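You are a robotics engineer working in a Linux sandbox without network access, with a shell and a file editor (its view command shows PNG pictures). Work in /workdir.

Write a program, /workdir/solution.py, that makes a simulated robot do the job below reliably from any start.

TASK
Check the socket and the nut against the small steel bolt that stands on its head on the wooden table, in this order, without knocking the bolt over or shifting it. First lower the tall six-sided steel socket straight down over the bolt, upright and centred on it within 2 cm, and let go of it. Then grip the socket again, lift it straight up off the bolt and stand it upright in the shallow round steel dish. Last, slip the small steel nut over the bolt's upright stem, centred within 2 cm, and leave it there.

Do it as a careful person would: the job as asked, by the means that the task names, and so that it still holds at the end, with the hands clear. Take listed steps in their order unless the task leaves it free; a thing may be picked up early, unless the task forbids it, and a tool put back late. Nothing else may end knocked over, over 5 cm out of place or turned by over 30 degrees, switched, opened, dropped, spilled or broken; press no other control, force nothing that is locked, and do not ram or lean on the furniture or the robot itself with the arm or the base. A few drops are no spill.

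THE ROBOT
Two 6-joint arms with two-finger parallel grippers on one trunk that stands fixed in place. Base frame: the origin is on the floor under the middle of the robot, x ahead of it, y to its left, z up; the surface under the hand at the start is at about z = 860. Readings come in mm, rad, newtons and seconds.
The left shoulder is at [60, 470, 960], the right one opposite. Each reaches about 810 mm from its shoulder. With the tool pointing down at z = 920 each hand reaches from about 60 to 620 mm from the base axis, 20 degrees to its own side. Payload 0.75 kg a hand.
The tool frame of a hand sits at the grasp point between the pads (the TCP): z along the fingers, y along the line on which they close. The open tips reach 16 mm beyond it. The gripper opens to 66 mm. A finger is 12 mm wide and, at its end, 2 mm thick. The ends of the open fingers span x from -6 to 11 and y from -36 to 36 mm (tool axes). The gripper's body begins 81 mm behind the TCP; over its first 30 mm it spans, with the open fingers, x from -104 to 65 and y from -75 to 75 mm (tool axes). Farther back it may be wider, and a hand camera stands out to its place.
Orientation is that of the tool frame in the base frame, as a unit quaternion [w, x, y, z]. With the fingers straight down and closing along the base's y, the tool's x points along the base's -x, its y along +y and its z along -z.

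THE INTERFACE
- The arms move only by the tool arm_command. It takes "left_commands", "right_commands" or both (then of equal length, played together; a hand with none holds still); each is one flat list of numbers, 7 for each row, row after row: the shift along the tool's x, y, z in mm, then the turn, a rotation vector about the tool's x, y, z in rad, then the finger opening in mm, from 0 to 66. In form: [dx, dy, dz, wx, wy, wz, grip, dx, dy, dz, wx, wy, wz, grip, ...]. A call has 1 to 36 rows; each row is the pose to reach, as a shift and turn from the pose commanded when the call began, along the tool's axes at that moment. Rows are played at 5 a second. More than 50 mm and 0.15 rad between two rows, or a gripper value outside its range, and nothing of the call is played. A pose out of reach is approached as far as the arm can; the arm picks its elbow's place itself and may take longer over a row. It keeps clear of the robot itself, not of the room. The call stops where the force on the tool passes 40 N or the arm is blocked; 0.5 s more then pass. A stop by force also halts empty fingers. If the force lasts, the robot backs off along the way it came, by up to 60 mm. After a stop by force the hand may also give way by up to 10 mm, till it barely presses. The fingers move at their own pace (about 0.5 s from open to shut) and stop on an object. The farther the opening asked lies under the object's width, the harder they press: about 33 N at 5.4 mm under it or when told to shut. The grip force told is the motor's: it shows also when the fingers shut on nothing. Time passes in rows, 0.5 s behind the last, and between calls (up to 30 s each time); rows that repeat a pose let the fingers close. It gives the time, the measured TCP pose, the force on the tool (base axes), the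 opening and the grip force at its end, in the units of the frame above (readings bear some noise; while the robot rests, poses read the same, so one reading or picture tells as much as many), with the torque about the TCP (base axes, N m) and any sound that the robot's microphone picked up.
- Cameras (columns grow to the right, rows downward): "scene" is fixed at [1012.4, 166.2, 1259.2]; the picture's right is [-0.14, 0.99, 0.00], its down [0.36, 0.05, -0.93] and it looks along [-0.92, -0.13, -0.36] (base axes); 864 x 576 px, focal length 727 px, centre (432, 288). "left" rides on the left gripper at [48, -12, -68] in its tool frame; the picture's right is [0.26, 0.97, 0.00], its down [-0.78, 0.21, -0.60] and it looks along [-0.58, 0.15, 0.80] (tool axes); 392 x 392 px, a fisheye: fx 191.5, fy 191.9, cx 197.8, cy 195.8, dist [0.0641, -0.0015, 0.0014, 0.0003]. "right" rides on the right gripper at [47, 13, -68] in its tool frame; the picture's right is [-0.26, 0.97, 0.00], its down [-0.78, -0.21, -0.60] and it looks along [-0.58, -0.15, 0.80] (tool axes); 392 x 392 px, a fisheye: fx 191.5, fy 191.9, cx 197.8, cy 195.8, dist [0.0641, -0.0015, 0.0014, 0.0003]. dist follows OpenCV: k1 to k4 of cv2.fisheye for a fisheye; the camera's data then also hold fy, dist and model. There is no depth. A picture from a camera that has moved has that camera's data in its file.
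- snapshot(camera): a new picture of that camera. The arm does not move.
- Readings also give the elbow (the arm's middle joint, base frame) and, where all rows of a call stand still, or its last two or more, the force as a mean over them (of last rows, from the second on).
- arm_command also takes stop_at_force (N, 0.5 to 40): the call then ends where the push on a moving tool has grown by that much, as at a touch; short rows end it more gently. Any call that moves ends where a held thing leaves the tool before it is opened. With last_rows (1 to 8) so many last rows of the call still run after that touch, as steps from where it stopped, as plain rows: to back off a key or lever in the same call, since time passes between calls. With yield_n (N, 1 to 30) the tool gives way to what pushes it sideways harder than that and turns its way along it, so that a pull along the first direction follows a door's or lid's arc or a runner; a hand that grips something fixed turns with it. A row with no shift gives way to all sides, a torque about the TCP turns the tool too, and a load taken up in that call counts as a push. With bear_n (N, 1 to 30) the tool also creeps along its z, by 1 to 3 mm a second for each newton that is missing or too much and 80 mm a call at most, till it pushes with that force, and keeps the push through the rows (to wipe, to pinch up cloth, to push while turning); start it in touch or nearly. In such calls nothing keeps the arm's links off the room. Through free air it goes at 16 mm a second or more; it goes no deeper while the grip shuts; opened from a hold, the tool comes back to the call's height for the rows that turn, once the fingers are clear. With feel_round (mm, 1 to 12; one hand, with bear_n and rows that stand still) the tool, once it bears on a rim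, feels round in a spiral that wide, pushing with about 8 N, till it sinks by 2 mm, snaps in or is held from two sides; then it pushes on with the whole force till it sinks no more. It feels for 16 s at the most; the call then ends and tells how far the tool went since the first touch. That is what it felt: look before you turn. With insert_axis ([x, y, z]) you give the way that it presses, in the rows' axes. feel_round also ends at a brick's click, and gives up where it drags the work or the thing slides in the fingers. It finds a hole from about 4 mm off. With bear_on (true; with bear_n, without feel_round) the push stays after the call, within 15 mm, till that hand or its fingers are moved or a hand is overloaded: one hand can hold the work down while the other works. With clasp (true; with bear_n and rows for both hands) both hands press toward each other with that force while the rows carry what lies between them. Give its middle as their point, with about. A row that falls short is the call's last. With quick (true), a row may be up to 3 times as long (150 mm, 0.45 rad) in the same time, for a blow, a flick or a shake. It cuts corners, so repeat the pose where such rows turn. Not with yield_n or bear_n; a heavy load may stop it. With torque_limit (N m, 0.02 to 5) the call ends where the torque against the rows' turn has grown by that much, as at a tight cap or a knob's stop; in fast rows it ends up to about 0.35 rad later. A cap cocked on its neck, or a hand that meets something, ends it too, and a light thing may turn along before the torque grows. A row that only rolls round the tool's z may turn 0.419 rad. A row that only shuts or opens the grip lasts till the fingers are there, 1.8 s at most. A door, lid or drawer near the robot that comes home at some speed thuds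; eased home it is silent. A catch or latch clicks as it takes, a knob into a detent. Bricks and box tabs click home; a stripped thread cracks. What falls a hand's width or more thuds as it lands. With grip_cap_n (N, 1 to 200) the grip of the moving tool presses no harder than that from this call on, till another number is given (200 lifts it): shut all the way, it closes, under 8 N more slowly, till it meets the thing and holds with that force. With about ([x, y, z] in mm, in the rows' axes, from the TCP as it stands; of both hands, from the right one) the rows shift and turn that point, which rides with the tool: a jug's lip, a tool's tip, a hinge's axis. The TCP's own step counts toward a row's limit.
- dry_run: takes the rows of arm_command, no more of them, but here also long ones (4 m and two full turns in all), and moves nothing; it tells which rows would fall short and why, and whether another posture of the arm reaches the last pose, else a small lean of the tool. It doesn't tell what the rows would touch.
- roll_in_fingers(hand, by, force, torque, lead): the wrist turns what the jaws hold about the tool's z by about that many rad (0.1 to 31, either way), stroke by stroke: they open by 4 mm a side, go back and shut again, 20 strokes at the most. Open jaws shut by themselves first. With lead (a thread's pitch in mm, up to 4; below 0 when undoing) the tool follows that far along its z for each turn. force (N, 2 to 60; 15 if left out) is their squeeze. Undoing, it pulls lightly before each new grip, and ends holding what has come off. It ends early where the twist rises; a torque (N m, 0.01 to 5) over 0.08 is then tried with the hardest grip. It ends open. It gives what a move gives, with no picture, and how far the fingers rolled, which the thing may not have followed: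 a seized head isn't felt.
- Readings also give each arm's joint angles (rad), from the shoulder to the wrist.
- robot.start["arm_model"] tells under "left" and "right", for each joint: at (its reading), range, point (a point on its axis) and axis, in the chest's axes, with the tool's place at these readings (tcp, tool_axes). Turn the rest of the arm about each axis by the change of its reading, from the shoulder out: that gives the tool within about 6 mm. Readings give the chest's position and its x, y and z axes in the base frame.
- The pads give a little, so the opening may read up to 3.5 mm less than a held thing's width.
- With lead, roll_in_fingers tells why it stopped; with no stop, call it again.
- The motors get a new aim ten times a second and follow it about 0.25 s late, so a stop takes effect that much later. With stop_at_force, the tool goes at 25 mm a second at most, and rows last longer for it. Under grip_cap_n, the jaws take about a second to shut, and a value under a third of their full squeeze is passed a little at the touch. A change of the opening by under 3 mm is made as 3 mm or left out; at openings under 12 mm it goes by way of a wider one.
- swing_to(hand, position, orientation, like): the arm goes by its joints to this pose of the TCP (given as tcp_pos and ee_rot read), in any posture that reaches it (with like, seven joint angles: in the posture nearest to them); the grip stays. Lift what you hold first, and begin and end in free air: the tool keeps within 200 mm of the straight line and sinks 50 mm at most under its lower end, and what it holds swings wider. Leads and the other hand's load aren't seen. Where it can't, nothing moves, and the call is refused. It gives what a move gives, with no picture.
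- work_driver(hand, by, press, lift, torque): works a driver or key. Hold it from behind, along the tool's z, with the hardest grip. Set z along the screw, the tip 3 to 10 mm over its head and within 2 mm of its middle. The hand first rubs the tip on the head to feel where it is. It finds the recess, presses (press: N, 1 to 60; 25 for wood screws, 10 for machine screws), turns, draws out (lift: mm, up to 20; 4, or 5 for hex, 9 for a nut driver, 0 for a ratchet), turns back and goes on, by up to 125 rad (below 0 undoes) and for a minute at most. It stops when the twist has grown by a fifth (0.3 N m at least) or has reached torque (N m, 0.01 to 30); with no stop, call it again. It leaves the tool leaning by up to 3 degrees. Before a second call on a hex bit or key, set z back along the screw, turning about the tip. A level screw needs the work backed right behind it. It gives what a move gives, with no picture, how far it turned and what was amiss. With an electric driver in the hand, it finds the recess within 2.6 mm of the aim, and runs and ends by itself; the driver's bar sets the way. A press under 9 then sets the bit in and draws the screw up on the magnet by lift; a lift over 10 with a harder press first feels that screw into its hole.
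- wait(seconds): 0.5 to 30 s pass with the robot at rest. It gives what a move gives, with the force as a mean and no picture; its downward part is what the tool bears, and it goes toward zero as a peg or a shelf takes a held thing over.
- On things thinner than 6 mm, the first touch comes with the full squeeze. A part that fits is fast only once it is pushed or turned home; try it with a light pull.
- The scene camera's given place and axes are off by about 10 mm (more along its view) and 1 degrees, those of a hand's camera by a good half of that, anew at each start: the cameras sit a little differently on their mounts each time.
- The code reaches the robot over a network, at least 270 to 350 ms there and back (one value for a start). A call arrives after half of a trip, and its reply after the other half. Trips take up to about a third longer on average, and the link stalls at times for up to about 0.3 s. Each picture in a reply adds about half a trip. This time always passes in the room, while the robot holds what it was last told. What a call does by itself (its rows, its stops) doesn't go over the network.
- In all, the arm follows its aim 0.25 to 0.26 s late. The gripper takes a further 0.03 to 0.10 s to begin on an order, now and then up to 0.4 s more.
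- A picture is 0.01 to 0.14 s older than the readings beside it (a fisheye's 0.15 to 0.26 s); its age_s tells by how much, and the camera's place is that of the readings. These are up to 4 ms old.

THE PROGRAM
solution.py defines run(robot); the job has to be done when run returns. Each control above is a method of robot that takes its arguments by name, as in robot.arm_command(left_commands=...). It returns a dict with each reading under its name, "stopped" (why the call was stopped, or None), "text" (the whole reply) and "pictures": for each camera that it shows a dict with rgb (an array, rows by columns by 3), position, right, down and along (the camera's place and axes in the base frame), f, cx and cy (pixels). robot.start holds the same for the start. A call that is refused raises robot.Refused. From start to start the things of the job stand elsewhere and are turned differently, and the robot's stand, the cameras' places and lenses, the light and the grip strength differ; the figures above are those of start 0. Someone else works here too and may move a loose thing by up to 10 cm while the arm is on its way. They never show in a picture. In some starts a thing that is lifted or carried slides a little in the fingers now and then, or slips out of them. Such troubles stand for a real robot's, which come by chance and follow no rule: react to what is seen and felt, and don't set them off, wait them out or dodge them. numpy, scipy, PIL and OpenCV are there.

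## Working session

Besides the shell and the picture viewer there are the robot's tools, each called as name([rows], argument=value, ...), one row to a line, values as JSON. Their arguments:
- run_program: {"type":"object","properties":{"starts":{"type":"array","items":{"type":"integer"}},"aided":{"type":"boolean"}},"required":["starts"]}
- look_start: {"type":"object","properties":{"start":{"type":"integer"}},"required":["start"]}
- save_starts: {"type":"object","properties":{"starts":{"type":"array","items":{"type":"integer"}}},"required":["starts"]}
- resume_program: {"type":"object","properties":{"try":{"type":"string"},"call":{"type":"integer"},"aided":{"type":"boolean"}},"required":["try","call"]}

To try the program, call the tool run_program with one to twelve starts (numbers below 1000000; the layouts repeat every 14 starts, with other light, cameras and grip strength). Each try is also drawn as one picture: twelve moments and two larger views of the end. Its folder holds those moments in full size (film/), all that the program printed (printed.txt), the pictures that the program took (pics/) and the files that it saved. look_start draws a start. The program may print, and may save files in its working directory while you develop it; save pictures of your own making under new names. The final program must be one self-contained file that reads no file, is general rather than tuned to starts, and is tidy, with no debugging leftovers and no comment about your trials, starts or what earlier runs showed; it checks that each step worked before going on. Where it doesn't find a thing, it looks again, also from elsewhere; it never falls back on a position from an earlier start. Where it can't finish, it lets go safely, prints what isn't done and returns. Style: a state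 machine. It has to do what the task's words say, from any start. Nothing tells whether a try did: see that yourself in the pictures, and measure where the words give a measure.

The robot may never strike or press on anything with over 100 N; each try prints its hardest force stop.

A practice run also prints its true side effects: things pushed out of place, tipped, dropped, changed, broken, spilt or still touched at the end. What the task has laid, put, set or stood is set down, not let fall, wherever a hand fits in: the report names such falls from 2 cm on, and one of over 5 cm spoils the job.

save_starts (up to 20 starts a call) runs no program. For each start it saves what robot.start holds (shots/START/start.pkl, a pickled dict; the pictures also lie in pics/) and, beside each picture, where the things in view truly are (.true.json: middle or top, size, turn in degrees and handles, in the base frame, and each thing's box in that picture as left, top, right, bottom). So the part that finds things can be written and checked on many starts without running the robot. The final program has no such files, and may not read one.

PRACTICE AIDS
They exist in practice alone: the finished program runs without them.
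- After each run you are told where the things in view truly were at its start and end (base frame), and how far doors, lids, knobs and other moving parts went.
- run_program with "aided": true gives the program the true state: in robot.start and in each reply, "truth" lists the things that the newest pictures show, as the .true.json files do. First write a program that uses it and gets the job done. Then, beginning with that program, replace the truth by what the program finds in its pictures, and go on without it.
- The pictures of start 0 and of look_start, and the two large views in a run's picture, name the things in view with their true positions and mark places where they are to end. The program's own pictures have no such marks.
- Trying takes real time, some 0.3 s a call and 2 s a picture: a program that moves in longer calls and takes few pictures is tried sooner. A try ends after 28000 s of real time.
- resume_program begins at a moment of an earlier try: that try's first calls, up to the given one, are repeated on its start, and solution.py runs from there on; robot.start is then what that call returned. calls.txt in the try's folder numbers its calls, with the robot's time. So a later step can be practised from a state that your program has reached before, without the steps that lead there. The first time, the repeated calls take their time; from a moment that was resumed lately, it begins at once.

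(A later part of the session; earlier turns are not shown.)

```bash
cd /workdir && cat src/b_survey.py
```

```text
# ---------------------------------------------------------------- where the hand truly is

# The outline of a fingertip as the hand camera sees it, in the tool's axes, y counted from the pad.
FINGER = np.array([[18.4, 17.0, -25.0], [9.9, -0.1, 16.0], [0.2, -0.6, 15.0], [-13.6, 3.1, -25.0]])


class View:
    """A picture of a hand camera, with the camera's pose over the table."""

    def __init__(self, picture, lens, q, gap, pose):
        self.lens, self.q, self.gap, self.pose = lens, q, gap, pose
        rgb = np.asarray(picture["rgb"], np.float32)
        self.image, self.grey = blur(rgb, 0.6), np.log(rgb.mean(2) + 8)
        self.free = (lens.all_rays[..., 2] > 0.5).astype(np.uint8)      # where the room is in sight
        self.wood, self.located = self.free, False

    def project(self, points):
        return self.lens.project(self.pose.inner(points))

    def cast(self, rays, z=TABLE_Z):
        """Where rays of the camera meet the level z."""
        rays = rays @ self.pose.R.T
        return self.pose.p + rays * ((z - self.pose.p[2]) / np.minimum(rays[..., 2:], -1e-3))

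    def height(self):
        return self.pose.p[2] - TABLE_Z

    def shows(self, pixels):
        """Which of these places lie inside the picture and clear of the fingers."""
        return sample(self.free, pixels.reshape(1, -1, 2), cv2.INTER_NEAREST).reshape(pixels.shape[:-1]) > 0

    def cover(self, mask, points, margin):
        """Clears in the mask what the hull of these points hides."""
        if (self.pose.inner(points)[:, 2] > 0).all():
            hull = cv2.convexHull(self.project(points).round().astype(np.int32))
            cv2.fillConvexPoly(mask, hull, 0)
            cv2.polylines(mask, [hull], True, 0, 2 * margin + 1)

    def hide_fingers(self, mount):
        front, tip, heel, back = FINGER + [0, self.gap / 2, 0]
        corners = [[45, front[1] + 70, -40], front + [10, 8, -10], front, tip, heel, back, back + [-50, -2, -45]]
        line = pieces(corners, 6, 0.0).reshape(-1, 3)
        for side in (1, -1):
            outline = self.lens.project(mount.inner(line * [1, side, 1]))
            beyond = self.lens.centre + [[side * 400, 400], [side * 400, 0]]
            outline = np.vstack([outline, beyond]).round().astype(np.int32)
            cv2.fillPoly(self.free, [outline], 0)
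            cv2.polylines(self.free, [outline], True, 0, 5)

    def find_wood(self):
        """Marks the pixels that show the bare table: those of its prevailing colour."""
        colour = blur(np.log(self.image + 8), 0.8)
        traits = [colour.mean(2), colour[..., 0] - colour[..., 2],
                  colour[..., 1] - (colour[..., 0] + colour[..., 2]) / 2]
        slope = self.lens.all_rays @ self.pose.R[2]
        usable = (self.free > 0) & (slope < -0.3)
        warm = usable & (traits[1] > 0.15) & (traits[0] > np.log(45))
        if warm.sum() < 500:
            self.wood = np.zeros_like(self.free)
            return
        light, warmth, green = [t - np.median(t[warm]) for t in traits]
        wood = usable & (abs(warmth) < 0.18) & (abs(green) < 0.06) & (light > -0.6) & (light < 0.5)
        wood = cv2.morphologyEx(wood.astype(np.uint8), cv2.MORPH_CLOSE, np.ones((5, 5), np.uint8))
        self.wood = cv2.erode(wood, np.ones((7, 7), np.uint8))


def grain(image, mask, sigma):
    """The fine pattern of an image inside a mask, without its shading and with even contrast."""
    def mean(values, s):
        return blur(values * mask, s) / (blur(mask, s) + 1e-3)
    mask = mask.astype(np.float32)
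    image = image - (image * mask).sum() / (mask.sum() + 1e-6)
    pattern = mean(image, sigma) - mean(image, 3 * sigma)
    return pattern / np.sqrt(mean(pattern * pattern, 6 * sigma) + 1e-5) * mask


class Tie:
    """Spots of the table's grain that two views share."""

    PATCH = 20

    def __init__(self, a, b, sigma):
        self.a, self.b = a, b = (a, b) if a.height() > b.height() else (b, a)
        where = b.project(a.cast(a.lens.all_rays))
        mask = a.wood & sample(b.wood, where, cv2.INTER_NEAREST)
        first = grain(a.grey, mask, sigma)
        second = grain(sample(b.grey, where, cv2.INTER_CUBIC), mask, sigma)
        mask = cv2.erode(mask, np.ones((5, 5), np.uint8)).astype(np.float32)
        n = self.PATCH
        rows, columns = mask.shape[0] // n, mask.shape[1] // n

        def total(values):
            return (values * mask)[:rows * n, :columns * n].reshape(rows, n, columns, n).sum((1, 3)).ravel()
        g, h = np.gradient(first)[::-1], np.gradient(second)[::-1]
        area = total(1.0)
        likeness = total(first * second) / np.sqrt(total(first ** 2) * total(second ** 2) + 1e-6)
        H = np.array([[total(g[i] * h[j] + g[j] * h[i]) / 2 for j in (0, 1)] for i in (0, 1)]).transpose(2, 0, 1)
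        pull = np.array([total((g[i] + h[i]) / 2 * (first - second)) for i in (0, 1)]).T
        noise = total((first - second) ** 2) / (area + 1) + 0.02
        middle = np.array([total(a.lens.pixels[..., i]) for i in (0, 1)]).T / (area[:, None] + 1e-6)
        self.overlap = int((area > n * n / 2).sum())
        keep = (area > n * n / 2) & (likeness > 0.4)
        strength, directions = np.linalg.eigh(H[keep])
        strength = np.maximum(strength, 1e-3)
        shift = np.clip(np.einsum("nij,ni->nj", directions, pull[keep]) / strength, -3 * sigma, 3 * sigma)
        spread = np.sqrt(noise[keep, None] * 10 * sigma ** 2 / strength + 0.05 ** 2)
        middle = middle[keep]
        self.ray_a = a.lens.rays(middle)
        self.ray_b = unit(b.pose.inner(a.cast(a.lens.rays(middle + np.einsum("nij,nj->ni", directions, shift)))))
        per_ray = np.stack([a.lens.project(self.ray_a + 1e-4 * e) - a.lens.project(self.ray_a - 1e-4 * e)
                            for e in np.eye(3)], -1) / 2e-4
        self.weight = (directions / spread[:, None, :]).transpose(0, 2, 1) @ per_ray

    def equations(self):
        """The spots' misfits, weighted against outliers, and their change with both poses."""
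        spots = self.b.cast(self.ray_b)
        from_a, from_b = spots - self.a.pose.p, spots - self.b.pose.p
        G = self.weight @ self.a.pose.R.T / np.linalg.norm(from_a, axis=1)[:, None, None]
        misfit = np.einsum("nij,nj->ni", G, from_a)
        G = G - misfit[:, :, None] * (from_a / (from_a ** 2).sum(1, keepdims=True))[:, None]
        onto = G.copy()
        onto[:, :, 2] -= np.einsum("nij,nj->ni", G, from_b) / from_b[:, 2:]
        J = np.concatenate([-G, np.cross(G, from_a[:, None]), onto, -np.cross(onto, from_b[:, None])], -1)
        size = (misfit ** 2).sum(1)
        trust = 1 / np.sqrt(1 + size / max(4.0, 2 * np.median(size)))
        return (misfit * trust[:, None]).ravel(), (J * trust[:, None, None]).reshape(-1, 12)


class Survey:
    """Locates one hand's camera over the table from the wood's grain, picture by picture,
    and learns from that how the arm's true pose differs from its readings."""

    # joint offsets (6), give of the joints under their load (3), shift and turn of the camera's mount (6)
    SPREAD = np.r_[[0.025] * 6, [0.006] * 3, [5.0] * 3, [0.008] * 3]
    SCATTER = np.r_[[0.4] * 3, [0.0015] * 3]

    def __init__(self, kinematics, picture):
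        self.kin, self.lens = kinematics, Lens(picture)
        self.given_mount = kinematics.tool.inverse() * picture_pose(picture)
        self.errors, self.expected = np.zeros(len(self.SPREAD)), np.zeros(len(self.SPREAD))
        self.spread = self.SPREAD.copy()
        self.views, self.ties = [], []
        self.seen_mount = None          # the camera's pose in the tool's axes, as the fingertips show it

    def mount(self):
        return self.given_mount + self.errors[9:]

    def loads(self, q):
        """How far the hand stands out from each bending joint: a measure of that joint's load."""
        tool, axes, points = self.kin.chain(q)
        loads = np.zeros((6, 3))
        for column, (joint, lever) in enumerate(((1, 500.0), (2, 400.0), (4, 100.0))):
            loads[joint, column] = np.cross(tool.outer(-80 * UP) - points[joint], -UP) @ axes[joint] / lever
        return loads

    def true_angles(self, q):
        return q + self.errors[:6] + self.loads(q) @ self.errors[6:9]

    def modelled(self, q):
        return self.kin.pose(self.true_angles(q)) * self.mount()

    def camera(self, q):
        """The camera's pose at the joint readings q: the model, put right by the latest view."""
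        if not self.views:
            return self.modelled(q)
        latest = self.views[-1]
        return self.modelled(q) + (latest.pose - self.modelled(latest.q))

    def tool(self, q):
        return self.camera(q) * (self.seen_mount or self.mount()).inverse()

    def find_fingers(self, view):
        """Works out how the camera sits on the hand from the outline of the open fingers."""
        corners = FINGER + [0, view.gap / 2, 0]
        wire = np.concatenate([pieces(corners[:2], 6, 0.05), pieces(corners[1:3], 2, 0.2),
                               pieces(corners[2:], 5, 0.05)])
        wire = np.concatenate([wire[:, ::-1], wire * [1, -1, 1]])
        shifts = lattice(*[np.arange(-18.0, 19.0, 2.0)] * 3)
        ends = self.lens.project(self.given_mount.inner(wire - shifts[:, None, None]))
        score = np.clip(edge_score(blur(np.log(view.image + 8), 1.9), ends, True), -0.05, 0.08).mean(1)

        def outline(x):
            return [(view.image, self.lens.project((self.given_mount + x).inner(wire)), True, np.ones(len(wire), bool))]
        x, _, met = fit_outline(outline, np.r_[shifts[score.argmax()], 0, 0, 0], [6.0] * 3 + [0.006] * 3, (5, 4, 3, 2, 2))
        if met > 0.85:
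            self.seen_mount = self.given_mount + x
            self.expected[9:], self.spread[9:] = x, [0.7] * 3 + [0.003] * 3

    def adjust(self, ties, rounds):
        """Least squares over all camera poses and the arm's errors."""
        n = 6 * len(self.views)
        slots = {id(view): np.arange(6) + 6 * i for i, view in enumerate(self.views)}
        own = np.arange(len(self.errors)) + n
        for _ in range(rounds):
            H, g = np.zeros((own[-1] + 1,) * 2), np.zeros(own[-1] + 1)

            def add(misfit, J, slot):
                H[np.ix_(slot, slot)] += J.T @ J
                g[slot] += J.T @ misfit
            add((self.errors - self.expected) / self.spread, np.diag(1 / self.spread), own)
            for view in self.views:
                q = self.true_angles(view.q)
                tool, J = self.kin.pose(q), self.kin.jacobian(q, self.mount().p)
                J = np.hstack([np.eye(6), -J, -J @ self.loads(view.q), -np.kron(np.eye(2), tool.R)])
                add((view.pose - tool * self.mount()) / self.SCATTER, J / self.SCATTER[:, None],
                    np.r_[slots[id(view)], own])
            for tie in ties:
                add(*tie.equations(), np.r_[slots[id(tie.a)], slots[id(tie.b)]])
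            step = -np.linalg.solve(H, g)
            self.errors += step[n:]
            for view in self.views:
                view.pose = view.pose + step[slots[id(view)]]

    def slide_into_place(self, view, other):
        """Shifts a new view to where its grain matches that of an earlier one; gives the match's strength."""
        cell = max(view.height(), other.height()) / 150
        middle = sum(v.cast(unit(np.array([0.0, -0.45, 1.0]))) for v in (view, other)) / 2
        steps = (np.arange(256) - 128) * cell
        plane = middle + np.dstack(np.meshgrid(steps, steps) + (np.zeros((256, 256)),))

        def spectra(v):
            where = v.project(plane)
            mask = sample(v.wood, where, cv2.INTER_NEAREST).astype(np.float32)
            pattern = grain(sample(v.grey, where), mask, 1.2)
            whitened = np.gradient(pattern, axis=0)
            return np.fft.rfft2(pattern), np.fft.rfft2(whitened / (whitened.std() + 1e-6) * pattern.std()), np.fft.rfft2(mask)
        fixed, start, reach, best = spectra(other), view.pose, min(int(20 / cell), 40), (0.0, view.pose)
        for lift in np.array([0, -0.02, 0.02, -0.04, 0.04]) * view.height():
            view.pose = start + UP * lift
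            plain, fine, area = [np.roll(np.fft.irfft2(f * m.conj()), (reach, reach), (0, 1))[:2 * reach + 1, :2 * reach + 1]
                                 for f, m in zip(fixed, spectra(view))]
            score = (plain + fine) / 2 / (area + 1000)
            row, column = np.unravel_index(score.argmax(), score.shape)
            if score.max() > best[0]:
                best = score.max(), view.pose + [(column - reach) * cell, (row - reach) * cell, 0]
        view.pose = best[1]
        return best[0]

    def partners(self, view):
        """Up to four earlier views near this one, from different places."""
        def distance(other):
            return np.linalg.norm(other.pose.p - view.pose.p) / min(other.height(), view.height())
        chosen = []
        for other in sorted(self.views, key=distance):
            if all(np.linalg.norm(other.pose.p - c.pose.p) > 0.25 * c.height() for c in chosen):
                chosen.append(other)
        return chosen[:4]

    def add(self, picture, q, gap, bodies=()):
        """Takes in a picture made at rest and locates it; `bodies` are the hulls of things known to be there."""
        q = self.kin.fuse(picture_pose(picture) * self.given_mount.inverse(), q, 1e-4)
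        view = View(picture, self.lens, q, gap, self.camera(q))
        if self.seen_mount is None and gap > 45:
            self.find_fingers(view)
        if self.seen_mount is not None:
            view.hide_fingers(self.seen_mount)
        view.find_wood()
        for body in bodies:
            view.cover(view.wood, body, 4)
        partners = self.partners(view)
        self.views.append(view)
        if not partners:
            return view
        before = self.errors.copy(), [v.pose for v in self.views]
        if self.slide_into_place(view, partners[0]) < 0.15:
            view.pose = before[1][-1]
        for sigma, count in ((2.0, 1), (1.5, 2), (1.1, 4), (1.1, 4)):
            ties = [Tie(view, other, sigma) for other in partners[:count]]
            overlap = sum(tie.overlap for tie in ties)
            ties = [tie for tie in ties if len(tie.ray_a) >= 8]
            self.adjust(self.ties + ties, 2)
        view.located = sum(len(tie.ray_a) for tie in ties) >= max(12, 0.4 * overlap)
        if view.located:
            self.ties += ties
        else:
            self.errors = before[0]
            for v, pose in zip(self.views, before[1]):
                v.pose = pose
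        return view


class Ground:
    """How high the clutter on the table may stand: space is empty where bare wood was seen through it."""

    CELL = 10.0
    XS, YS, LEVELS = np.arange(100.0, 800.0, CELL), np.arange(-500.0, 500.0, CELL), np.arange(0.0, 200.0, CELL)

    def __init__(self):
        self.points = lattice(self.XS, self.YS, TABLE_Z + self.LEVELS).reshape(-1, len(self.LEVELS), 3)
        self.seen, self.bare = np.zeros((2,) + self.points.shape[:2], int)

    def add(self, view):
        where = view.project(self.points)
        below = unit(self.points - view.pose.p)[..., 2] < -0.3
        self.seen += below & (sample(view.free, where, cv2.INTER_NEAREST) > 0)
        self.bare += below & (sample(view.wood, where, cv2.INTER_NEAREST) > 0)

    def clear(self, shape, pose):
        """Notes that a thing of the job no longer stands there."""
        gone = across(self.points[:, 0], pose.p) < shape.width * 0.6 + 20
        self.bare[gone] = self.seen[gone] = self.seen[gone] + 1

    def heights(self, places):
        """The height of each cell, with the things of the job at their known places."""
        empty = self.bare > 0.15 * self.seen
        heights = np.cumprod(~empty, axis=1).sum(1) * self.CELL
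        cells = self.points[:, 0, :2]
        heights[cells[:, 0] < np.percentile(cells[empty[:, 0], 0], 1) + self.CELL] = 0.0    # before the table's edge
        for shape, pose in sorted(places.items(), key=lambda item: item[0].height):
            heights[across(cells, pose.p[:2]) < shape.width * 0.6 + 15] = pose.p[2] - TABLE_Z + shape.height
        return cv2.dilate(heights.reshape(len(self.XS), len(self.YS)), np.ones((3, 3), np.uint8))

    def under(self, heights, points):
        """The level of whatever stands under each point."""
        cell = np.round((points[..., :2] - self.points[0, 0, :2]) / self.CELL).astype(int)
        cell = np.clip(cell, 0, np.array(heights.shape) - 1)
        return TABLE_Z + heights[cell[..., 0], cell[..., 1]]
```

```bash
cd /workdir && cat src/e_hand.py src/f_job.py
```

```text
# ---------------------------------------------------------------- looking, gripping and setting down

def slab(x, y, z):
    return lattice(np.linspace(-x[0], x[1], 3 + int(sum(x) / 30)), np.linspace(-y, y, 3 + int(y / 15)), [z])


# The undersides of the finger roots, their rail, the camera and the motor housing, in the tool's axes.
HULL = np.vstack([slab((25, 28), 50, -45), slab((20, 20), 75, -81), slab((-42, 66), 26, -64), slab((104, -50), 28, -105)])


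class Hand(Arm):
    """An arm with its camera, what it knows of the table, and the thing it holds."""

    def __init__(self, robot, hand, places):
        super().__init__(robot, hand)
        self.side = np.sign(self.kin.shoulder[1])
        self.places, self.ground = places, Ground()
        self.load, self.held = None, None

    def look(self):
        """Takes and locates a picture, and checks in it how the held thing sits."""
        bodies = [pose.outer(shape.body()) for shape, pose in self.places.items()]
        if self.load:
            bodies.append((self.tool() * self.held).outer(self.load.body()))
        view = self.survey.add(self.snapshot(), self.q, self.gap, bodies)
        self.q = view.q
        if self.load:
            held, met = measure_held(self.load, view, self.tool(), self.held)
            note("held", self.load.name, held - self.held, met)
            self.held = held
            view.cover(view.free, (self.tool() * self.held).outer(self.load.body()), 2)
        self.ground.add(view)
        if not view.located: note("look", view.pose.p, view.located)
        return view

    def outward(self, place):
        return heading(place - self.kin.shoulder)

    def reaches(self, pose, bend=1.0):
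        """Whether the arm takes this pose with its elbow well bent and its wrist clear of a lock."""
        facing_it = np.array([-self.side * self.outward(pose.p), 0.5, 1.5, 0.0, 0.9, 0.0])
        q = self.kin.solve(pose + (self.kin.pose(self.q) - self.tool()), facing_it)
        return q is not None and q[2] > bend and q[4] > 0.25 and abs(q[5]) < 2.6

    def leaning(self, place, azimuth, least=0.15):
        """The most upright pose in which the tool reaches the place."""
        for lean in np.arange(least, 1.0, 0.04):
            pose = Pose(place, pointing(azimuth, lean))
            if self.reaches(pose):
                return pose
        raise Trouble(f"the {self.hand} hand cannot reach {place.round()}")

    def lowest_parts(self):
        if self.load:
            return self.held.outer(ring(self.load.width * 0.6, 0.0, 6))
        return TOE + [[0, self.grip / 2, 0], [0, 0, 0], [0, -self.grip / 2, 0]]

    def clearance(self, heights, pose, parts=HULL):
        points = pose.outer(parts)
        return points[:, 2] - self.ground.under(heights, points)

    def move_over(self, goal):
        """Rises as far as the things on the way demand, goes across, and comes down to the goal."""
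        start, heights = self.tool(), self.ground.heights(self.places)
        way, parts = goal - start, np.vstack([HULL, self.lowest_parts()])
        level, margin = 0.0, self.load.margin if self.load else 10.0
        for share in np.linspace(0, 1, int(across(goal.p, start.p) / 10) + 2):
            pose = start + way * share
            level = max(level, pose.p[2] + margin - self.clearance(heights, pose, parts).min())
        level = min(level, TABLE_Z + 200 if across(goal.p, start.p) > 80 else max(start.p[2], goal.p[2]))
        note("move over", start.p, goal.p, level)
        corners = [pose + UP * (level - pose.p[2]) for pose in (start, goal) if level > pose.p[2] + 4]
        for pose in corners + [goal]:
            self.travel(pose, 15.0 if self.load else 30.0)

    def park(self):
        self.move_over(Pose([200.0, 330 * self.side, TABLE_Z + 270], pointing(-0.8 * self.side, 0.2)))

    def survey_table(self):
        """Looks over this arm's side of the table from above."""
        views = []
        for x, y, height in ((290, 200, 230), (290, 110, 210), (310, 10, 210), (420, 30, 210), (440, 150, 210)):
            place = np.array([x, y * self.side, TABLE_Z + height])
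            self.travel(self.leaning(place, self.outward(place) + 0.5 * self.side))
            views.append(self.look())
        return views

    def confirm(self, shape, views, radius=3.0):
        """Measures a thing anew near its known place."""
        pose, met = measure(shape, views, self.places[shape].p, radius)
        note("confirm", shape.name, len(views), pose.p, pose.p - self.places[shape].p, met)
        self.places[shape] = pose
        return pose

    def inspect(self, shape):
        """Finds a thing about its last known place with the empty hand."""
        place = self.places[shape].p
        azimuth, views = self.outward(place), []
        for aside in (25.0, -25.0):
            spot = standing(place, azimuth).outer(np.array([-10.0, aside, shape.height / 2 + 100]))
            self.move_over(self.leaning(spot, azimuth))
            views.append(self.look())
        return self.spot(shape, views)

    def spot(self, shape, views):
        self.places[shape] = Pose(seed(self, shape), np.eye(3))
        return self.confirm(shape, views, 24.0)

    def crowding(self, heights, pose):
        room = self.clearance(heights, pose)
        return np.maximum(10 - room, 0).max() / 20 + (room < 10).sum() / 20

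    def best_turn(self, place, held, azimuths, heights, bend=1.0):
        """The cost and the best of the azimuths for holding a thing at the place; None where none is in reach."""
        options = []
        for azimuth in azimuths:
            aside = wrap(azimuth - self.outward(place))
            pose = standing(place, azimuth) * held.inverse()
            if abs(aside) < 1.9:
                options.append((self.crowding(heights, pose) + 0.2 * aside ** 2, azimuth, pose))
        for cost, azimuth, pose in sorted(options, key=lambda option: option[0]):
            if self.reaches(pose, bend) and self.reaches(pose + UP * 50, bend):
                return cost, azimuth
        return None

    def free_turns(self, place):
        return self.outward(place) + np.arange(-1.5, 1.6, 0.25)

    def plan_grasp(self, shape, target):
        """The azimuth and lean at which the thing is best taken, so that it can also be put at the target."""
        pose, plans = self.places[shape], []
        heights = self.ground.heights({s: p for s, p in self.places.items()})
        flats = heading(pose.R[:, 0]) + np.arange(6) * np.pi / 3
        for lean in np.arange(0.2, 0.95, 0.05):
            if plans and lean > min(plans)[0]:
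                break
            put = self.best_turn(target, shape.grasp(lean), self.free_turns(target), heights)
            take = put and self.best_turn(pose.p, shape.grasp(lean), flats, heights)
            if take:
                plans.append((lean + put[0] + take[0], take[1], lean))
        if not plans:
            raise Trouble(f"the {self.hand} hand cannot take the {shape.name} to its place")
        note("plan", shape.name, min(plans), wrap(min(plans)[1] - self.outward(pose.p)))
        return min(plans)[1:]

    def pick(self, shape, target):
        """Grips the thing where it stands."""
        self.inspect(shape)
        azimuth, lean = self.plan_grasp(shape, target)

        def goal():
            return standing(self.places[shape].p, azimuth) * shape.grasp(lean).inverse()
        above = shape.height - shape.grip_height
        self.grip = 50.0
        self.move_over(goal() + UP * (above + 30))
        views = [self.look()]
        self.confirm(shape, views)
        self.travel(goal() + UP * 12, 8.0)
        views.append(self.look())
        self.confirm(shape, views)
        self.lower(goal().outer(PAD), PAD, 1.0)
        self.confirm(shape, views + [self.look()])
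        note("at grasp", goal().inner(self.tool().p), self.tool().p - goal().p)
        self.set_fingers(shape.width + 14, shape.width + 8, shape.width + 3, shape.width - 2, 0.0, 0.0)
        if abs(self.gap - shape.width) > 2.5:
            raise Trouble(f"the fingers shut to {self.gap} mm and not on the {shape.name}")
        tool, pose = self.tool(), self.places.pop(shape)
        self.ground.clear(shape, pose)
        tilt = turn([0.0, np.pi - np.arctan2(-tool.R[2, 0], -tool.R[2, 2]), 0.0]).T
        middle = tool.inner(pose.p + UP * shape.grip_height) * [1, 0, 1]
        self.load, self.held = shape, Pose(middle - tilt[:, 2] * shape.grip_height, tilt)
        note("gripped", self.gap, self.held - shape.grasp(lean))
        self.look()

    def steps_to(self, point, place):
        """The turns of waist, shoulder and wrist that take a point of the tool to the place, and their effects."""
        J = self.kin.jacobian(self.survey.true_angles(self.q), point)[:3]
        step = np.zeros(6)
        step[[0, 1, 4]] = np.linalg.solve(J[:, [0, 1, 4]], place - self.tool().outer(point))
        return step, J * step

    def lower(self, goal, point, within):
        """Brings a point of the tool straight down to the goal. Tells how far above it the point came to rest."""
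        stalls = 0
        for _ in range(30):
            height = self.tool().outer(point)[2] - goal[2]
            if height < within or stalls == 3:
                break
            drop = min(6.0, max(0.7 * height, 1.5)) + stalls
            self.nudge(self.steps_to(point, goal + UP * (height - drop))[0])
            stalls = stalls + 1 if self.tool().outer(point)[2] - goal[2] > height - 0.4 else 0
            note("lower", self.tool().outer(point) - goal, drop)
        return height

    def rise(self, by):
        """Goes straight up, the first part without stirring the elbow."""
        start = self.tool()
        self.nudge(self.steps_to(PAD, start.outer(PAD) + UP * min(by, 12.0))[0])
        note("rise", self.tool().outer(PAD) - start.outer(PAD))
        if by > 12:
            self.travel(start + UP * by, 8.0)
        note("rise", self.tool().outer(PAD) - start.outer(PAD))

    def release(self):
        shape = self.load
        self.places[shape] = self.tool() * self.held
        self.load = self.held = None
        self.set_fingers(*shape.width + np.array([-4.0, -1.0, 2.5, 6.0, 12.0, 20.0, 20.0]))

    def holding_at(self, foot, azimuth):
        return standing(foot, azimuth) * self.held.inverse()

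    def bring_to(self, shape):
        """Carries the load to just over the shape, and measures the shape from either side on the way."""
        place, over = self.places[shape].p, UP * (shape.height + self.load.margin)
        best = self.best_turn(place, self.held, self.free_turns(place), self.ground.heights(self.places), 0.75)
        if not best:
            raise Trouble(f"the {self.hand} hand cannot reach the {shape.name}")
        azimuth, views, w = best[1], [], self.load.width
        for offset in ((0.2 * w, 1.3 * w, 0), (0.2 * w, -1.3 * w, 0), (0.9 * w, -0.5 * w, 0)):
            spot = standing(self.places[shape].p + over, azimuth).outer(np.array(offset))
            self.move_over(self.holding_at(spot, azimuth))
            views.append(self.look())
            if len(views) == 2:
                self.spot(shape, views)
                if self.load is SOCKET:
                    break
        self.confirm(shape, views)
        self.travel(self.holding_at(self.places[shape].p + over, azimuth), 8.0)
        return azimuth, views

    def thread(self, entry, within):
        """Lines the load's foot up over the entry and drops it through by the shoulder alone. Tells if it went in."""
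        foot, touches = self.held.p, 0
        for _ in range(25):
            step, effects = self.steps_to(foot, entry)
            note("settle", effects[:, [0, 4]].sum(1), self.tool().outer(foot)[2] - entry[2])
            if np.linalg.norm(effects[:2, [0, 4]].sum(1)) < within:
                break
            self.nudge(step * [1, 0, 0, 0, 1, 0])
        for _ in range(5):
            self.nudge(self.steps_to(foot, entry - UP * 3.5)[0] * [0, 1, 0, 0, 0, 0])
            note("drop", self.tool().outer(foot) - entry)
            depth = entry[2] - self.tool().outer(foot)[2]
            touches += depth > -1.5
            if depth > 1.5 or touches == 2:
                break
        return depth > 1.5


# ---------------------------------------------------------------- the job

class Step:
    """Puts a thing on a target, to rest at `level`. At the height `entry` the two must line up within `fit`."""

    def __init__(self, words, thing, target, level, entry=None, fit=None):
        self.words, self.thing, self.target, self.level, self.entry, self.fit = words, thing, target, level, entry, fit


STEPS = [Step("lower the socket over the bolt", SOCKET, BOLT, 0.0, BOLT.head, 0.6),
         Step("stand the socket in the dish", SOCKET, DISH, DISH.floor),
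         Step("slip the nut over the bolt", NUT, BOLT, BOLT.head, BOLT.height, 0.3)]


class Job:
    """The state machine. Each state does its part, checks it and returns the next state."""

    def __init__(self, robot):
        self.places = {}
        self.hands = [Hand(robot, hand, self.places) for hand in ("right", "left")]
        self.hand, self.to_do, self.troubles, self.misses = None, list(STEPS), 0, 0
        self.robot = robot

    def use(self, hand):
        """Makes this the working hand, with the other one out of the way."""
        if self.hand not in (None, hand):
            self.hand.park()
        self.hand = hand
        return hand

    def survey(self):
        for hand in self.hands:
            hand.travel(Pose([200.0, 330 * hand.side, TABLE_Z + 270], pointing(-0.8 * hand.side, 0.2)))
        for hand in self.hands:
            self.use(hand).survey_table()
        for s in NAMES: self.places[s] = Pose(seed(self.hand, s), np.eye(3))
        return self.take

    def take(self):
        step = self.to_do[0]
        ends = np.array([self.places[step.thing].p, self.places[step.target].p])
        hand = self.use(min(self.hands, key=lambda h: across(ends, h.kin.shoulder).max() - 30 * (h is self.hand)))
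        hand.pick(step.thing, ends[1] + UP * step.level)
        hand.rise(step.thing.margin + BOLT.height * (step.target is DISH))
        hand.look()
        return self.bring

    def bring(self):
        self.azimuth, self.views = self.hand.bring_to(self.to_do[0].target)
        return self.set_down

    def set_down(self):
        step, hand = self.to_do[0], self.hand
        foot = self.places[step.target].p
        hand.look()
        if step.thing is SOCKET:
            hand.travel(hand.holding_at(foot + UP * 13, self.azimuth), 5.0)
            hand.look()
        target = hand.confirm(step.target, self.views).p
        if step.entry:
            for attempt in range(2):
                if hand.thread(target + UP * step.entry, step.fit):
                    break
                hand.rise(6)
                hand.look()
            else:
                hand.rise(target[2] + step.target.height + step.thing.margin - (hand.tool() * hand.held).p[2])
                raise Trouble(f"the {step.thing.name} met the {step.target.name}")
        note('rest', hand.lower(target + UP * step.level, hand.held.p, 0.8))
        hand.look()
        hand.release()
        hand.rise(50)
        return self.verify

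    def verify(self):
        step, hand = self.to_do[0], self.hand
        self.places[step.thing].p[2] = TABLE_Z + step.level
        pose = hand.confirm(step.thing, [hand.look()])
        note("off target", pose.p - self.places[step.target].p)
        self.to_do.pop(0)
        return self.take if self.to_do else self.finish

    def recover(self):
        hand = self.hand
        if hand.load and hand.gap > hand.load.width - 4:
            return self.bring
        if hand.load:
            hand.places[hand.load] = Pose(np.r_[hand.tool().p[:2], TABLE_Z], np.eye(3))
            hand.load = hand.held = None
        hand.set_fingers(50.0, 50.0)
        hand.travel(hand.tool() + UP * 40)
        hand.look()
        if self.robot.known[NAMES[self.to_do[0].thing]]['tilt'] > 10: return self.finish
        return self.take

    def finish(self):
        self.hand.park()

    def run(self):
        state = self.survey
        while state:
            self.robot.tag = state.__name__
            note('==', state.__name__, self.to_do[0].words if self.to_do else '', [(k[:4], t['centre'], t['tilt']) for k, t in self.robot.known.items() if k in NAMES.values()])
            try:
                state = state()
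            except Trouble as trouble:
                print(trouble); note("TROUBLE", state.__name__, trouble, self.hand.tool().p)
                self.troubles += 1
                state = self.recover if self.troubles < 6 else None
        for step in self.to_do:
            print("Not done:", step.words)


def run(robot):
    robot = Recorder(robot)
    try: Job(robot).run()
    finally: robot.save()

NAMES={SOCKET:'deep plug socket',NUT:'nut',BOLT:'bolt',DISH:'parts dish'}
def seed(hand, shape):
    t=hand.robot.known[NAMES[shape]]
    return np.r_[t['centre'][:2], TABLE_Z]
```

```bash
cd /workdir && cat replay.py dev.py rep.py t_log.py t_pics.py plot.py; ls runs; ls
```

```text
"""replay(run_dir, hook): runs the run's own copy of the program (or solution.py) against the logged replies"""
import pickle,os,sys,numpy as np,cv2
from plot import grid
class End(BaseException): pass
class Replay:
    class Refused(Exception): pass
    def __init__(s,d): s.log=pickle.load(open(d+'/log.pkl','rb')); s.start=s.log[0]['rep']; s.k=0
    def __getattr__(s,name):
        def call(**kw):
            s.k+=1
            if s.k>=len(s.log) or s.log[s.k]['name']!=name: raise End
            return s.log[s.k]['rep']
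        return call
def program(path):
    G={'__name__':'x'}; cwd=os.getcwd(); src=open(path).read(); os.chdir('/tmp'); exec(compile(src,path,'exec'),G); os.chdir(cwd); return G
def replay(d,G):
    r=Replay(d); job=G['Job'](G['Recorder'](r)); G['R']=r
    try: job.run()
    except End: pass
    return job
def draw(parts,size=220):
    out=[]; H=size/2
    for im,e,_,ok in parts:
        c=e.mean((0,1)); r=max(20,abs(e-c).max()*1.4); k=H/r; A=np.array([[k,0,H-k*c[0]],[0,k,H-k*c[1]]])
        o=cv2.warpAffine(im[...,::-1].copy(),A,(size,size),flags=cv2.INTER_CUBIC); o=np.clip(255*(np.maximum(o,0)/np.percentile(o,99))**0.7,0,255).astype(np.uint8)
        for p,g in zip(e,ok):
            if g: cv2.line(o,*[tuple(np.round((A@np.r_[q,1])*16).astype(int)) for q in p],(0,255,0),1,cv2.LINE_AA,4)
        out.append(o)
    return out
np.set_printoptions(precision=2,suppress=True,linewidth=170)
import pickle,glob,time,sys,os
import numpy as np,cv2
from plot import grid,panel
for f in sorted(glob.glob('/workdir/src/[a-d]_*.py')): exec(compile(open(f).read(),f,'exec'))
def load(d):
    log=pickle.load(open(d+'/log.pkl','rb')); last=log[0]['rep']; out=[]
    for i,L in enumerate(log):
        r=L['rep']
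        if 'left_tcp_pos' in r: last=r
        for c,p in r['pictures'].items():
            if c!='scene': out.append(dict(i=i,h=c,pic=p,q=np.array(last[c+'_joint angles'])[JOINTS],gap=last[c+'_finger_gap'],tag=L['tag'],truth={t['name']:t for t in r.get('truth',[])},read=last))
    return log[0]['rep'],out
np.set_printoptions(precision=2,suppress=True,linewidth=170)
"""short report of runs: rep.py NNN"""
import sys,glob,pickle,re,numpy as np
for d in sorted(glob.glob('runs/%s_*'%sys.argv[1]),key=lambda d:int(d.split('start')[1])):
    N=open(d+'/notes.txt').read().splitlines(); L=pickle.load(open(d+'/log.pkl','rb'))
    ev=[]; K={}; first={}; rel=None; prev={}
    for i,l in enumerate(L):
        r=l['rep']
        for t in r.get('truth',[]):
            n=t['name']; c=np.array(t['centre']); first.setdefault(n,c)
            held=[h for h in('left','right') if h+'_tcp_pos' in r and np.linalg.norm(np.array(r[h+'_tcp_pos'])-c)<70]
            if n in K and 'time_s' in r and np.linalg.norm(c-K[n])>12 and not held and n not in prev: ev.append('%d:%s MOVED %s'%(i,n[:6],(c-K[n]).astype(int)))
            if 'time_s' in r:
                prev.pop(n,None)
                if held: prev[n]=1
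                K[n]=c
        if r.get('stopped'): ev.append('%d:%s STOP %s'%(i,l['tag'],r['stopped'][:60]))
    slides=[x for x in N if x.startswith('held') and np.linalg.norm(np.array(re.search(r'\[(.*?)\]',x).group(1).split(),float)[:3])>1.5]
    drops=[re.sub(r'\s+',' ',x[5:]) for x in N[max([i for i,x in enumerate(N) if 'take slip' in x][:1] or [len(N)]):] if x.startswith('drop')]
    b=K.get('bolt',0)-first.get('bolt',0)
    print(d[5:],'bolt',b,'plans',[re.sub(r'\s+',' ',x[5:]) for x in N if x.startswith('plan')])
    print('    nut drops',*drops)
    for x in ev+slides+[x for x in N if x.startswith(('TROUBLE','look'))][2:]: print('   ',re.sub(r'\s+',' ',x)[:150])
import pickle,sys,numpy as np
np.set_printoptions(precision=1,suppress=True,linewidth=200)
L=pickle.load(open(sys.argv[1]+'/log.pkl','rb')); h=sys.argv[2]
for i,l in enumerate(L):
    if int(sys.argv[3])<=i<int(sys.argv[4]) and 'time_s' in l['rep']:
        r=l['rep']; T={t['name'][:4]:t for t in r.get('truth',[])}
        print(i,l['tag'],r['time_s'],len(l['args'].get(h+'_commands',[]))//7,r[h+'_tcp_pos'],r[h+'_finger_gap'],'F',r[h+'_force'],*[(k,[int(v) for v in T[k]['centre']],T[k]['tilt']) for k in sys.argv[5:] if k in T])
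from dev import *
d=sys.argv[1]; h=sys.argv[2]; a,b=int(sys.argv[3]),int(sys.argv[4])
st,P=load(d); P=[p for p in P if p['h']==h]; print(len(P),[(k,p['i'],p['tag'],p['gap']) for k,p in enumerate(P)][a:b])
grid([np.ascontiguousarray(p['pic']['rgb'][...,::-1]) for p in P[a:b]],4,'pics/a.png')
import numpy as np, cv2
COL=[(200,0,0),(0,130,0),(0,0,220),(160,0,160),(0,150,150),(150,150,0),(0,0,0),(120,120,120)]
def panel(series,w=750,h=300,title='',dots=True,lines=True):
    im=np.full((h,w,3),255,np.uint8)
    xs=np.concatenate([np.ravel(s[0]) for s in series]); ys=np.concatenate([np.ravel(s[1]) for s in series])
    x0,x1,y0,y1=np.nanmin(xs),np.nanmax(xs),np.nanmin(ys),np.nanmax(ys)
    if y1-y0<1e-9:y1=y0+1
    X=lambda x:(50+(np.asarray(x)-x0)/(x1-x0)*(w-60)); Y=lambda y:(h-22-(np.asarray(y)-y0)/(y1-y0)*(h-42))
    def ticks(a,b):
        st=10**np.floor(np.log10((b-a)/4)); st*= 1 if (b-a)/st<10 else 2 if (b-a)/st<20 else 5
        return np.arange(np.ceil(a/st)*st,b,st)
    for t in ticks(x0,x1):
        cv2.line(im,(int(X(t)),15),(int(X(t)),h-20),(228,228,228)); cv2.putText(im,f'{t:.4g}',(int(X(t))-10,h-6),0,.35,(0,0,0))
    for t in ticks(y0,y1):
        cv2.line(im,(50,int(Y(t))),(w,int(Y(t))),(228,228,228)); cv2.putText(im,f'{round(t,9):.4g}',(2,int(Y(t))+3),0,.35,(0,0,0))
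    for k,s in enumerate(series):
        ok=np.isfinite(s[1])
        P=np.column_stack([X(s[0]),Y(s[1])])[ok].round().astype(np.int32)
        if lines: cv2.polylines(im,[P],False,COL[k%8],1,cv2.LINE_AA)
        if dots:
            for p in P: cv2.circle(im,tuple(map(int,p)),2 if not lines else 1,COL[k%8],-1)
    cv2.putText(im,title,(55,12),0,.45,(0,0,0)); return im
def grid(ims,n,path=None):
    ims=list(ims)
    while len(ims)%n: ims.append(np.zeros_like(ims[0]))
    g=np.vstack([np.hstack(ims[i:i+n]) for i in range(0,len(ims),n)])
    if path: cv2.imwrite(path,g)
    return g
002_start0
003_start0
004_start0
005_start0
006_start0
006_start2
006_start7
007_start0
008_start0
009_start0
010_start1
010_start3
010_start4
011_start0
012_start0
012_start1
012_start2
013_start0
013_start1
014_start1
014_start2
014_start3
015_start1
015_start2
015_start3
015_start4
015_start5
an1.py
an2.py
an3.py
an4.py
an5.py
build.sh
dev.py
exp1.py
exp10.py
exp11.py
exp2.py
exp3.py
exp5.py
exp6.py
exp7.py
exp8.py
exp9.py
explib.py
kin.py
notes.txt
pics
plot.py
rep.py
replay.py
runs
shots
solution.py
src
start0
summ.py
t_b.py
t_dims.py
t_fing.py
t_lens.py
t_log.py
t_mask.py
t_n2.py
t_n3.py
t_n4.py
t_nudge.py
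t_pics.py
t_things.py
t_vo.py
t_x.py
vis0.py
```

```bash
cd /workdir && awk '/take slip/{f=1} f' runs/015_start1/notes.txt | sed 's/  */ /g' | cut -c1-170 | head -90; cat shots/1/pics/*scene*.true.json | head -c 2500
```

```text
== take slip the nut over the bolt [('deep', [474.0, 80.0, 896.0], 0), ('bolt', [343.0, 87.0, 876.0], 0), ('part', [474.0, 79.0, 873.0], 0), ('nut', [300.0, -4.0, 865.0],
move over [479.98 71.75 962.7 ] [317.79 16.21 965. ] 955.96
move over [319.81 16.55 966.21] [273.18 -6.37 965. ] 897.42
confirm nut 2 [302.06 -8.41 860. ] [ 2.06 -4.41 0. ] 0.91
plan nut [0.25 4.71 0.2 ] -0.47
move over [275.13 -6.92 966.44] [302.04 -10.44 917.65] 897.65
confirm nut 1 [301.87 -8.3 860. ] [-0.19 0.12 0. ] 0.68
confirm nut 2 [302.2 -8.2 860. ] [0.33 0.09 0. ] 0.84
lower [-1.11 1.13 5.27] 6.0
lower [-0.38 0.69 1.62] 3.69
lower [-0.17 0.62 -0.6 ] 1.5
confirm nut 3 [302.2 -8.17 860. ] [-0. 0.03 0. ] 0.78
at grasp [-0.37 0.69 0.73] [ 0.69 -0.51 -0.64]
gripped 17.7 [ 0.11 -0. -0.95 0. -13.77 0. ]
held nut [ 0.14 0.16 0.39 -0.67 0.89 -1.31] 0.63
rise [-0.42 1.34 5.89]
rise [-0.42 1.34 5.89]
held nut [ 0.04 0.1 -0.03 -0.61 1.07 -8.26] 0.74
== bring slip the nut over the bolt [('deep', [474.0, 80.0, 896.0], 0), ('bolt', [343.0, 87.0, 876.0], 0), ('part', [474.0, 79.0, 873.0], 0), ('nut', [302.0, -4.0, 871.0]
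move over [304.15 -10.99 884.34] [369.07 91.22 919.77] 919.83
held nut [-0.08 0.02 0.26 -0.66 1.91 -0.19] 0.76
move over [369.37 90.86 921.87] [329.18 62.06 920.01] 920.09
held nut [-0.1 -0.02 0.27 0.16 0.56 5.42] 0.81
confirm bolt 2 [345.79 82.34 860. ] [ 2.79 -4.66 0. ] 0.78
move over [330.77 61.43 922.31] [349.44 60.92 920.25] 920.31
held nut [-0.09 0.04 0.13 1.51 -0.73 1.97] 0.68
confirm bolt 3 [345.68 82.44 860. ] [-0.11 0.1 0. ] 0.79
== set_down slip the nut over the bolt [('deep', [474.0, 80.0, 896.0], 0), ('bolt', [343.0, 87.0, 876.0], 0), ('part', [474.0, 79.0, 873.0], 0), ('nut', [342.0, 87.0, 907
held nut [-0.05 0. 0.08 1.42 -0.49 -4.43] 0.7
confirm bolt 3 [345.67 82.43 860. ] [-0.01 -0.01 0. ] 0.79
settle [ 0.93 -0.17 0.12] 9.78
settle [-0.12 -0.43 0.05] 10.32
settle [-0.25 -0.23 0.01] 10.45
settle [-0.3 -0.07 -0.02] 10.62
settle [ 0.17 0.21 -0.01] 10.71
drop [-0.38 0.02 -0.74]
drop [-0.29 -0.19 -0.63]
rise [-0.25 -0.58 6.58]
rise [-0.25 -0.58 6.58]
held nut [-0.22 -0.16 0.26 0.15 -3.05 5.17] 0.63
settle [ 0.1 0.63 -0.07] 5.73
settle [0.8 0.13 0.06] 6.23
settle [0.91 0.11 0.07] 6.5
settle [0.72 0.12 0.06] 6.7
settle [0.41 0.13 0.02] 6.91
settle [ 0.29 -0.47 0.09] 6.87
settle [ 0.13 -0.32 0.06] 7.15
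settle [ 0.04 -0.04 0.01] 7.54
drop [ 0.17 -0.43 -0.93]
drop [ 0.28 -0.55 -0.98]
rise [ 0.51 -0.03 4.41]
rise [ 0.51 -0.03 4.41]
held nut [ 0. 0.05 -0.04 0.05 -2.19 2.15] 0.53
rise [-1.4 -0.08 4.56]
rise [-1.4 -0.08 4.56]
TROUBLE set_down the nut met the bolt [347.1 79.71 919.07]
== recover slip the nut over the bolt [('deep', [474.0, 80.0, 896.0], 0), ('bolt', [343.0, 87.0, 876.0], 0), ('part', [474.0, 79.0, 873.0], 0), ('nut', [344.0, 86.0, 905.
== bring slip the nut over the bolt [('deep', [474.0, 80.0, 896.0], 0), ('bolt', [343.0, 87.0, 876.0], 0), ('part', [474.0, 79.0, 873.0], 0), ('nut', [344.0, 86.0, 905.0]
move over [347.1 79.71 919.07] [368.83 92.27 920.6 ] 920.6
held nut [-0.02 -0.01 0.02 1.33 -1.74 -5.59] 0.58
move over [369.22 91.83 917.81] [329.03 62.92 920.61] 920.61
held nut [0.02 0.02 0.01 0.6 1.05 1.36] 0.68
confirm bolt 2 [345.75 82.11 860. ] [ 2.75 -4.89 0. ] 0.81
move over [330.31 62.3 919.17] [349.22 60.9 920.63] 920.63
held nut [ 0.08 -0.06 -0.11 0.52 0.95 4.97] 0.63
confirm bolt 3 [345.73 82.2 860. ] [-0.02 0.09 0. ] 0.81
== set_down slip the nut over the bolt [('deep', [474.0, 80.0, 896.0], 0), ('bolt', [343.0, 87.0, 876.0], 0), ('part', [474.0, 79.0, 873.0], 0), ('nut', [344.0, 85.0, 905
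held nut [-0.14 -0.03 0.13 0.87 -0.37 2.35] 0.53
confirm bolt 3 [345.68 82.29 860. ] [-0.06 0.08 0. ] 0.81
settle [-0.82 1.71 -0.3 ] 7.83
settle [-0.1 -0.84 0.1 ] 7.88
settle [ 0.24 0.23 -0.01] 8.06
settle [ 0.11 0.34 -0.03] 8.09
settle [ 0.06 0.29 -0.03] 8.12
drop [ 0.4 0.3 -0.99]
drop [ 0.5 0.11 -1.02]
rise [ 0.88 -0.26 5.59]
rise [ 0.88 -0.26 5.59]
held nut [-0.06 -0.04 -0.02 -0.06 -2.36 -3.76] 0.63
settle [-1.75 0.24 -0.19] 4.5
settle [-0.13 -0.82 0.09] 5.03
settle [ 0.32 -0.37 0.07] 5.1
settle [ 0.34 -0.21 0.06] 5.28
settle [ 0.09 -0.15 0.03] 5.52
drop [ 0.32 0.51 -0.88]
drop [ 0.49 0.43 -0.88]
rise [-0.22 1.34 3.29]
rise [-0.22 1.34 3.29]
held nut [ 0.02 0.11 -0.11 1.24 -0.88 -9.06] 0.63
rise [-1.3 1.19 4.68]
{"time_s": 0.0, "things": [{"name": "deep plug socket", "centre": [290.0, 157.0, 892.0], "size": [32.0, 27.0, 64.0], "yaw": -98.0, "tilt": 0, "foot_top_z": [860.0, 924.0], "box": [483, 379, 517, 456]}, {"name": "bolt", "centre": [343.0, 87.0, 876.0], "size": [18.0, 16.0, 32.0], "yaw": -98.0, "tilt": 0, "foot_top_z": [860.0, 891.0], "box": [403, 395, 420, 429]}, {"name": "parts dish", "centre": [474.0, 79.0, 873.0], "size": [112.0, 109.0, 26.0], "yaw": 16.0, "tilt": 0, "foot_top_z": [860.0, 886.0], "box": [217, 405, 344, 495]}, {"name": "nut", "centre": [300.0, -4.0, 865.0], "size": [22.0, 19.0, 10.0], "yaw": -152.0, "tilt": 0, "foot_top_z": [860.0, 870.0], "box": [394, 359, 412, 377]}, {"name": "mixing cup", "centre": [300.0, -200.0, 911.0], "size": [84.0, 82.0, 100.0], "yaw": -90.0, "tilt": 1, "foot_top_z": [860.0, 962.0], "box": [290, 217, 359, 316]}, {"name": "two-cycle oil bottle cap", "centre": [500.0, -200.0, 1004.0], "size": [41.0, 41.0, 16.0], "yaw": -90.0, "tilt": 0, "foot_top_z": [996.0, 1012.0], "box": [132, 210, 174, 237]}, {"name": "shop rag", "centre":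 [302.0, -272.0, 865.0], "corners": [[340.0, -317.0, 863.0], [333.0, -223.0, 865.0], [262.0, -223.0, 861.0], [260.0, -313.0, 861.0]], "top_z": 878.0, "own_corners": [[343.0, -258.0, 861.0], [337.0, -255.0, 862.0], [327.0, -253.0, 861.0], [333.0, -223.0, 865.0]], "lies_open": 0.33, "box": [264, 264, 297, 298]}, {"name": "two-cycle oil bottle", "centre": [500.0, -200.0, 935.0], "size": [72.0, 72.0, 150.0], "yaw": -90.0, "tilt": 0, "foot_top_z": [860.0, 1010.0], "box": [123, 232, 201, 355]}, {"name": "stir stick", "centre": [240.0, -330.0, 863.0], "size": [220.0, 16.0, 6.0], "yaw": -90.0, "tilt": 0, "foot_top_z": [860.0, 866.0], "box": [357, 277, 366, 288]}, {"name": "coolant overflow tank", "centre": [610.0, -80.0, 920.0], "size": [90.0, 88.0, 120.0], "yaw": -90.0, "tilt": 0, "foot_top_z": [860.0, 980.0], "box": [13, 288, 133, 444]}, {"name": "coolant bottle cap", "centre": [560.0, -310.0, 1004.0], "size": [41.0, 41.0, 16.0], "yaw": -90.0, "tilt": 0, "foot_top_z": [996.0, 1012.0], "box": [55, 191, 96, 215]}, {"name": "mixing fuel bottle cap", "centre": [450.0, -410.0, 1004.0], "size": [41.0, 41.0, 16.0], "yaw": -90.0, "tilt": 0, "foot_top_z": [996.0, 1012.0], "box": [134, 158, 168, 179]}, {"name": "coolant bottle", "centre": [560.0, -310.0, 935.0], "size": [72.0, 72.0, 150.0], "yaw": -90.0, "tilt": 0, "foot_top_z": [860.0, 1010.0], "box": [48, 211, 126, 315]}, {"name": "mixing fuel bottle", "centr
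```

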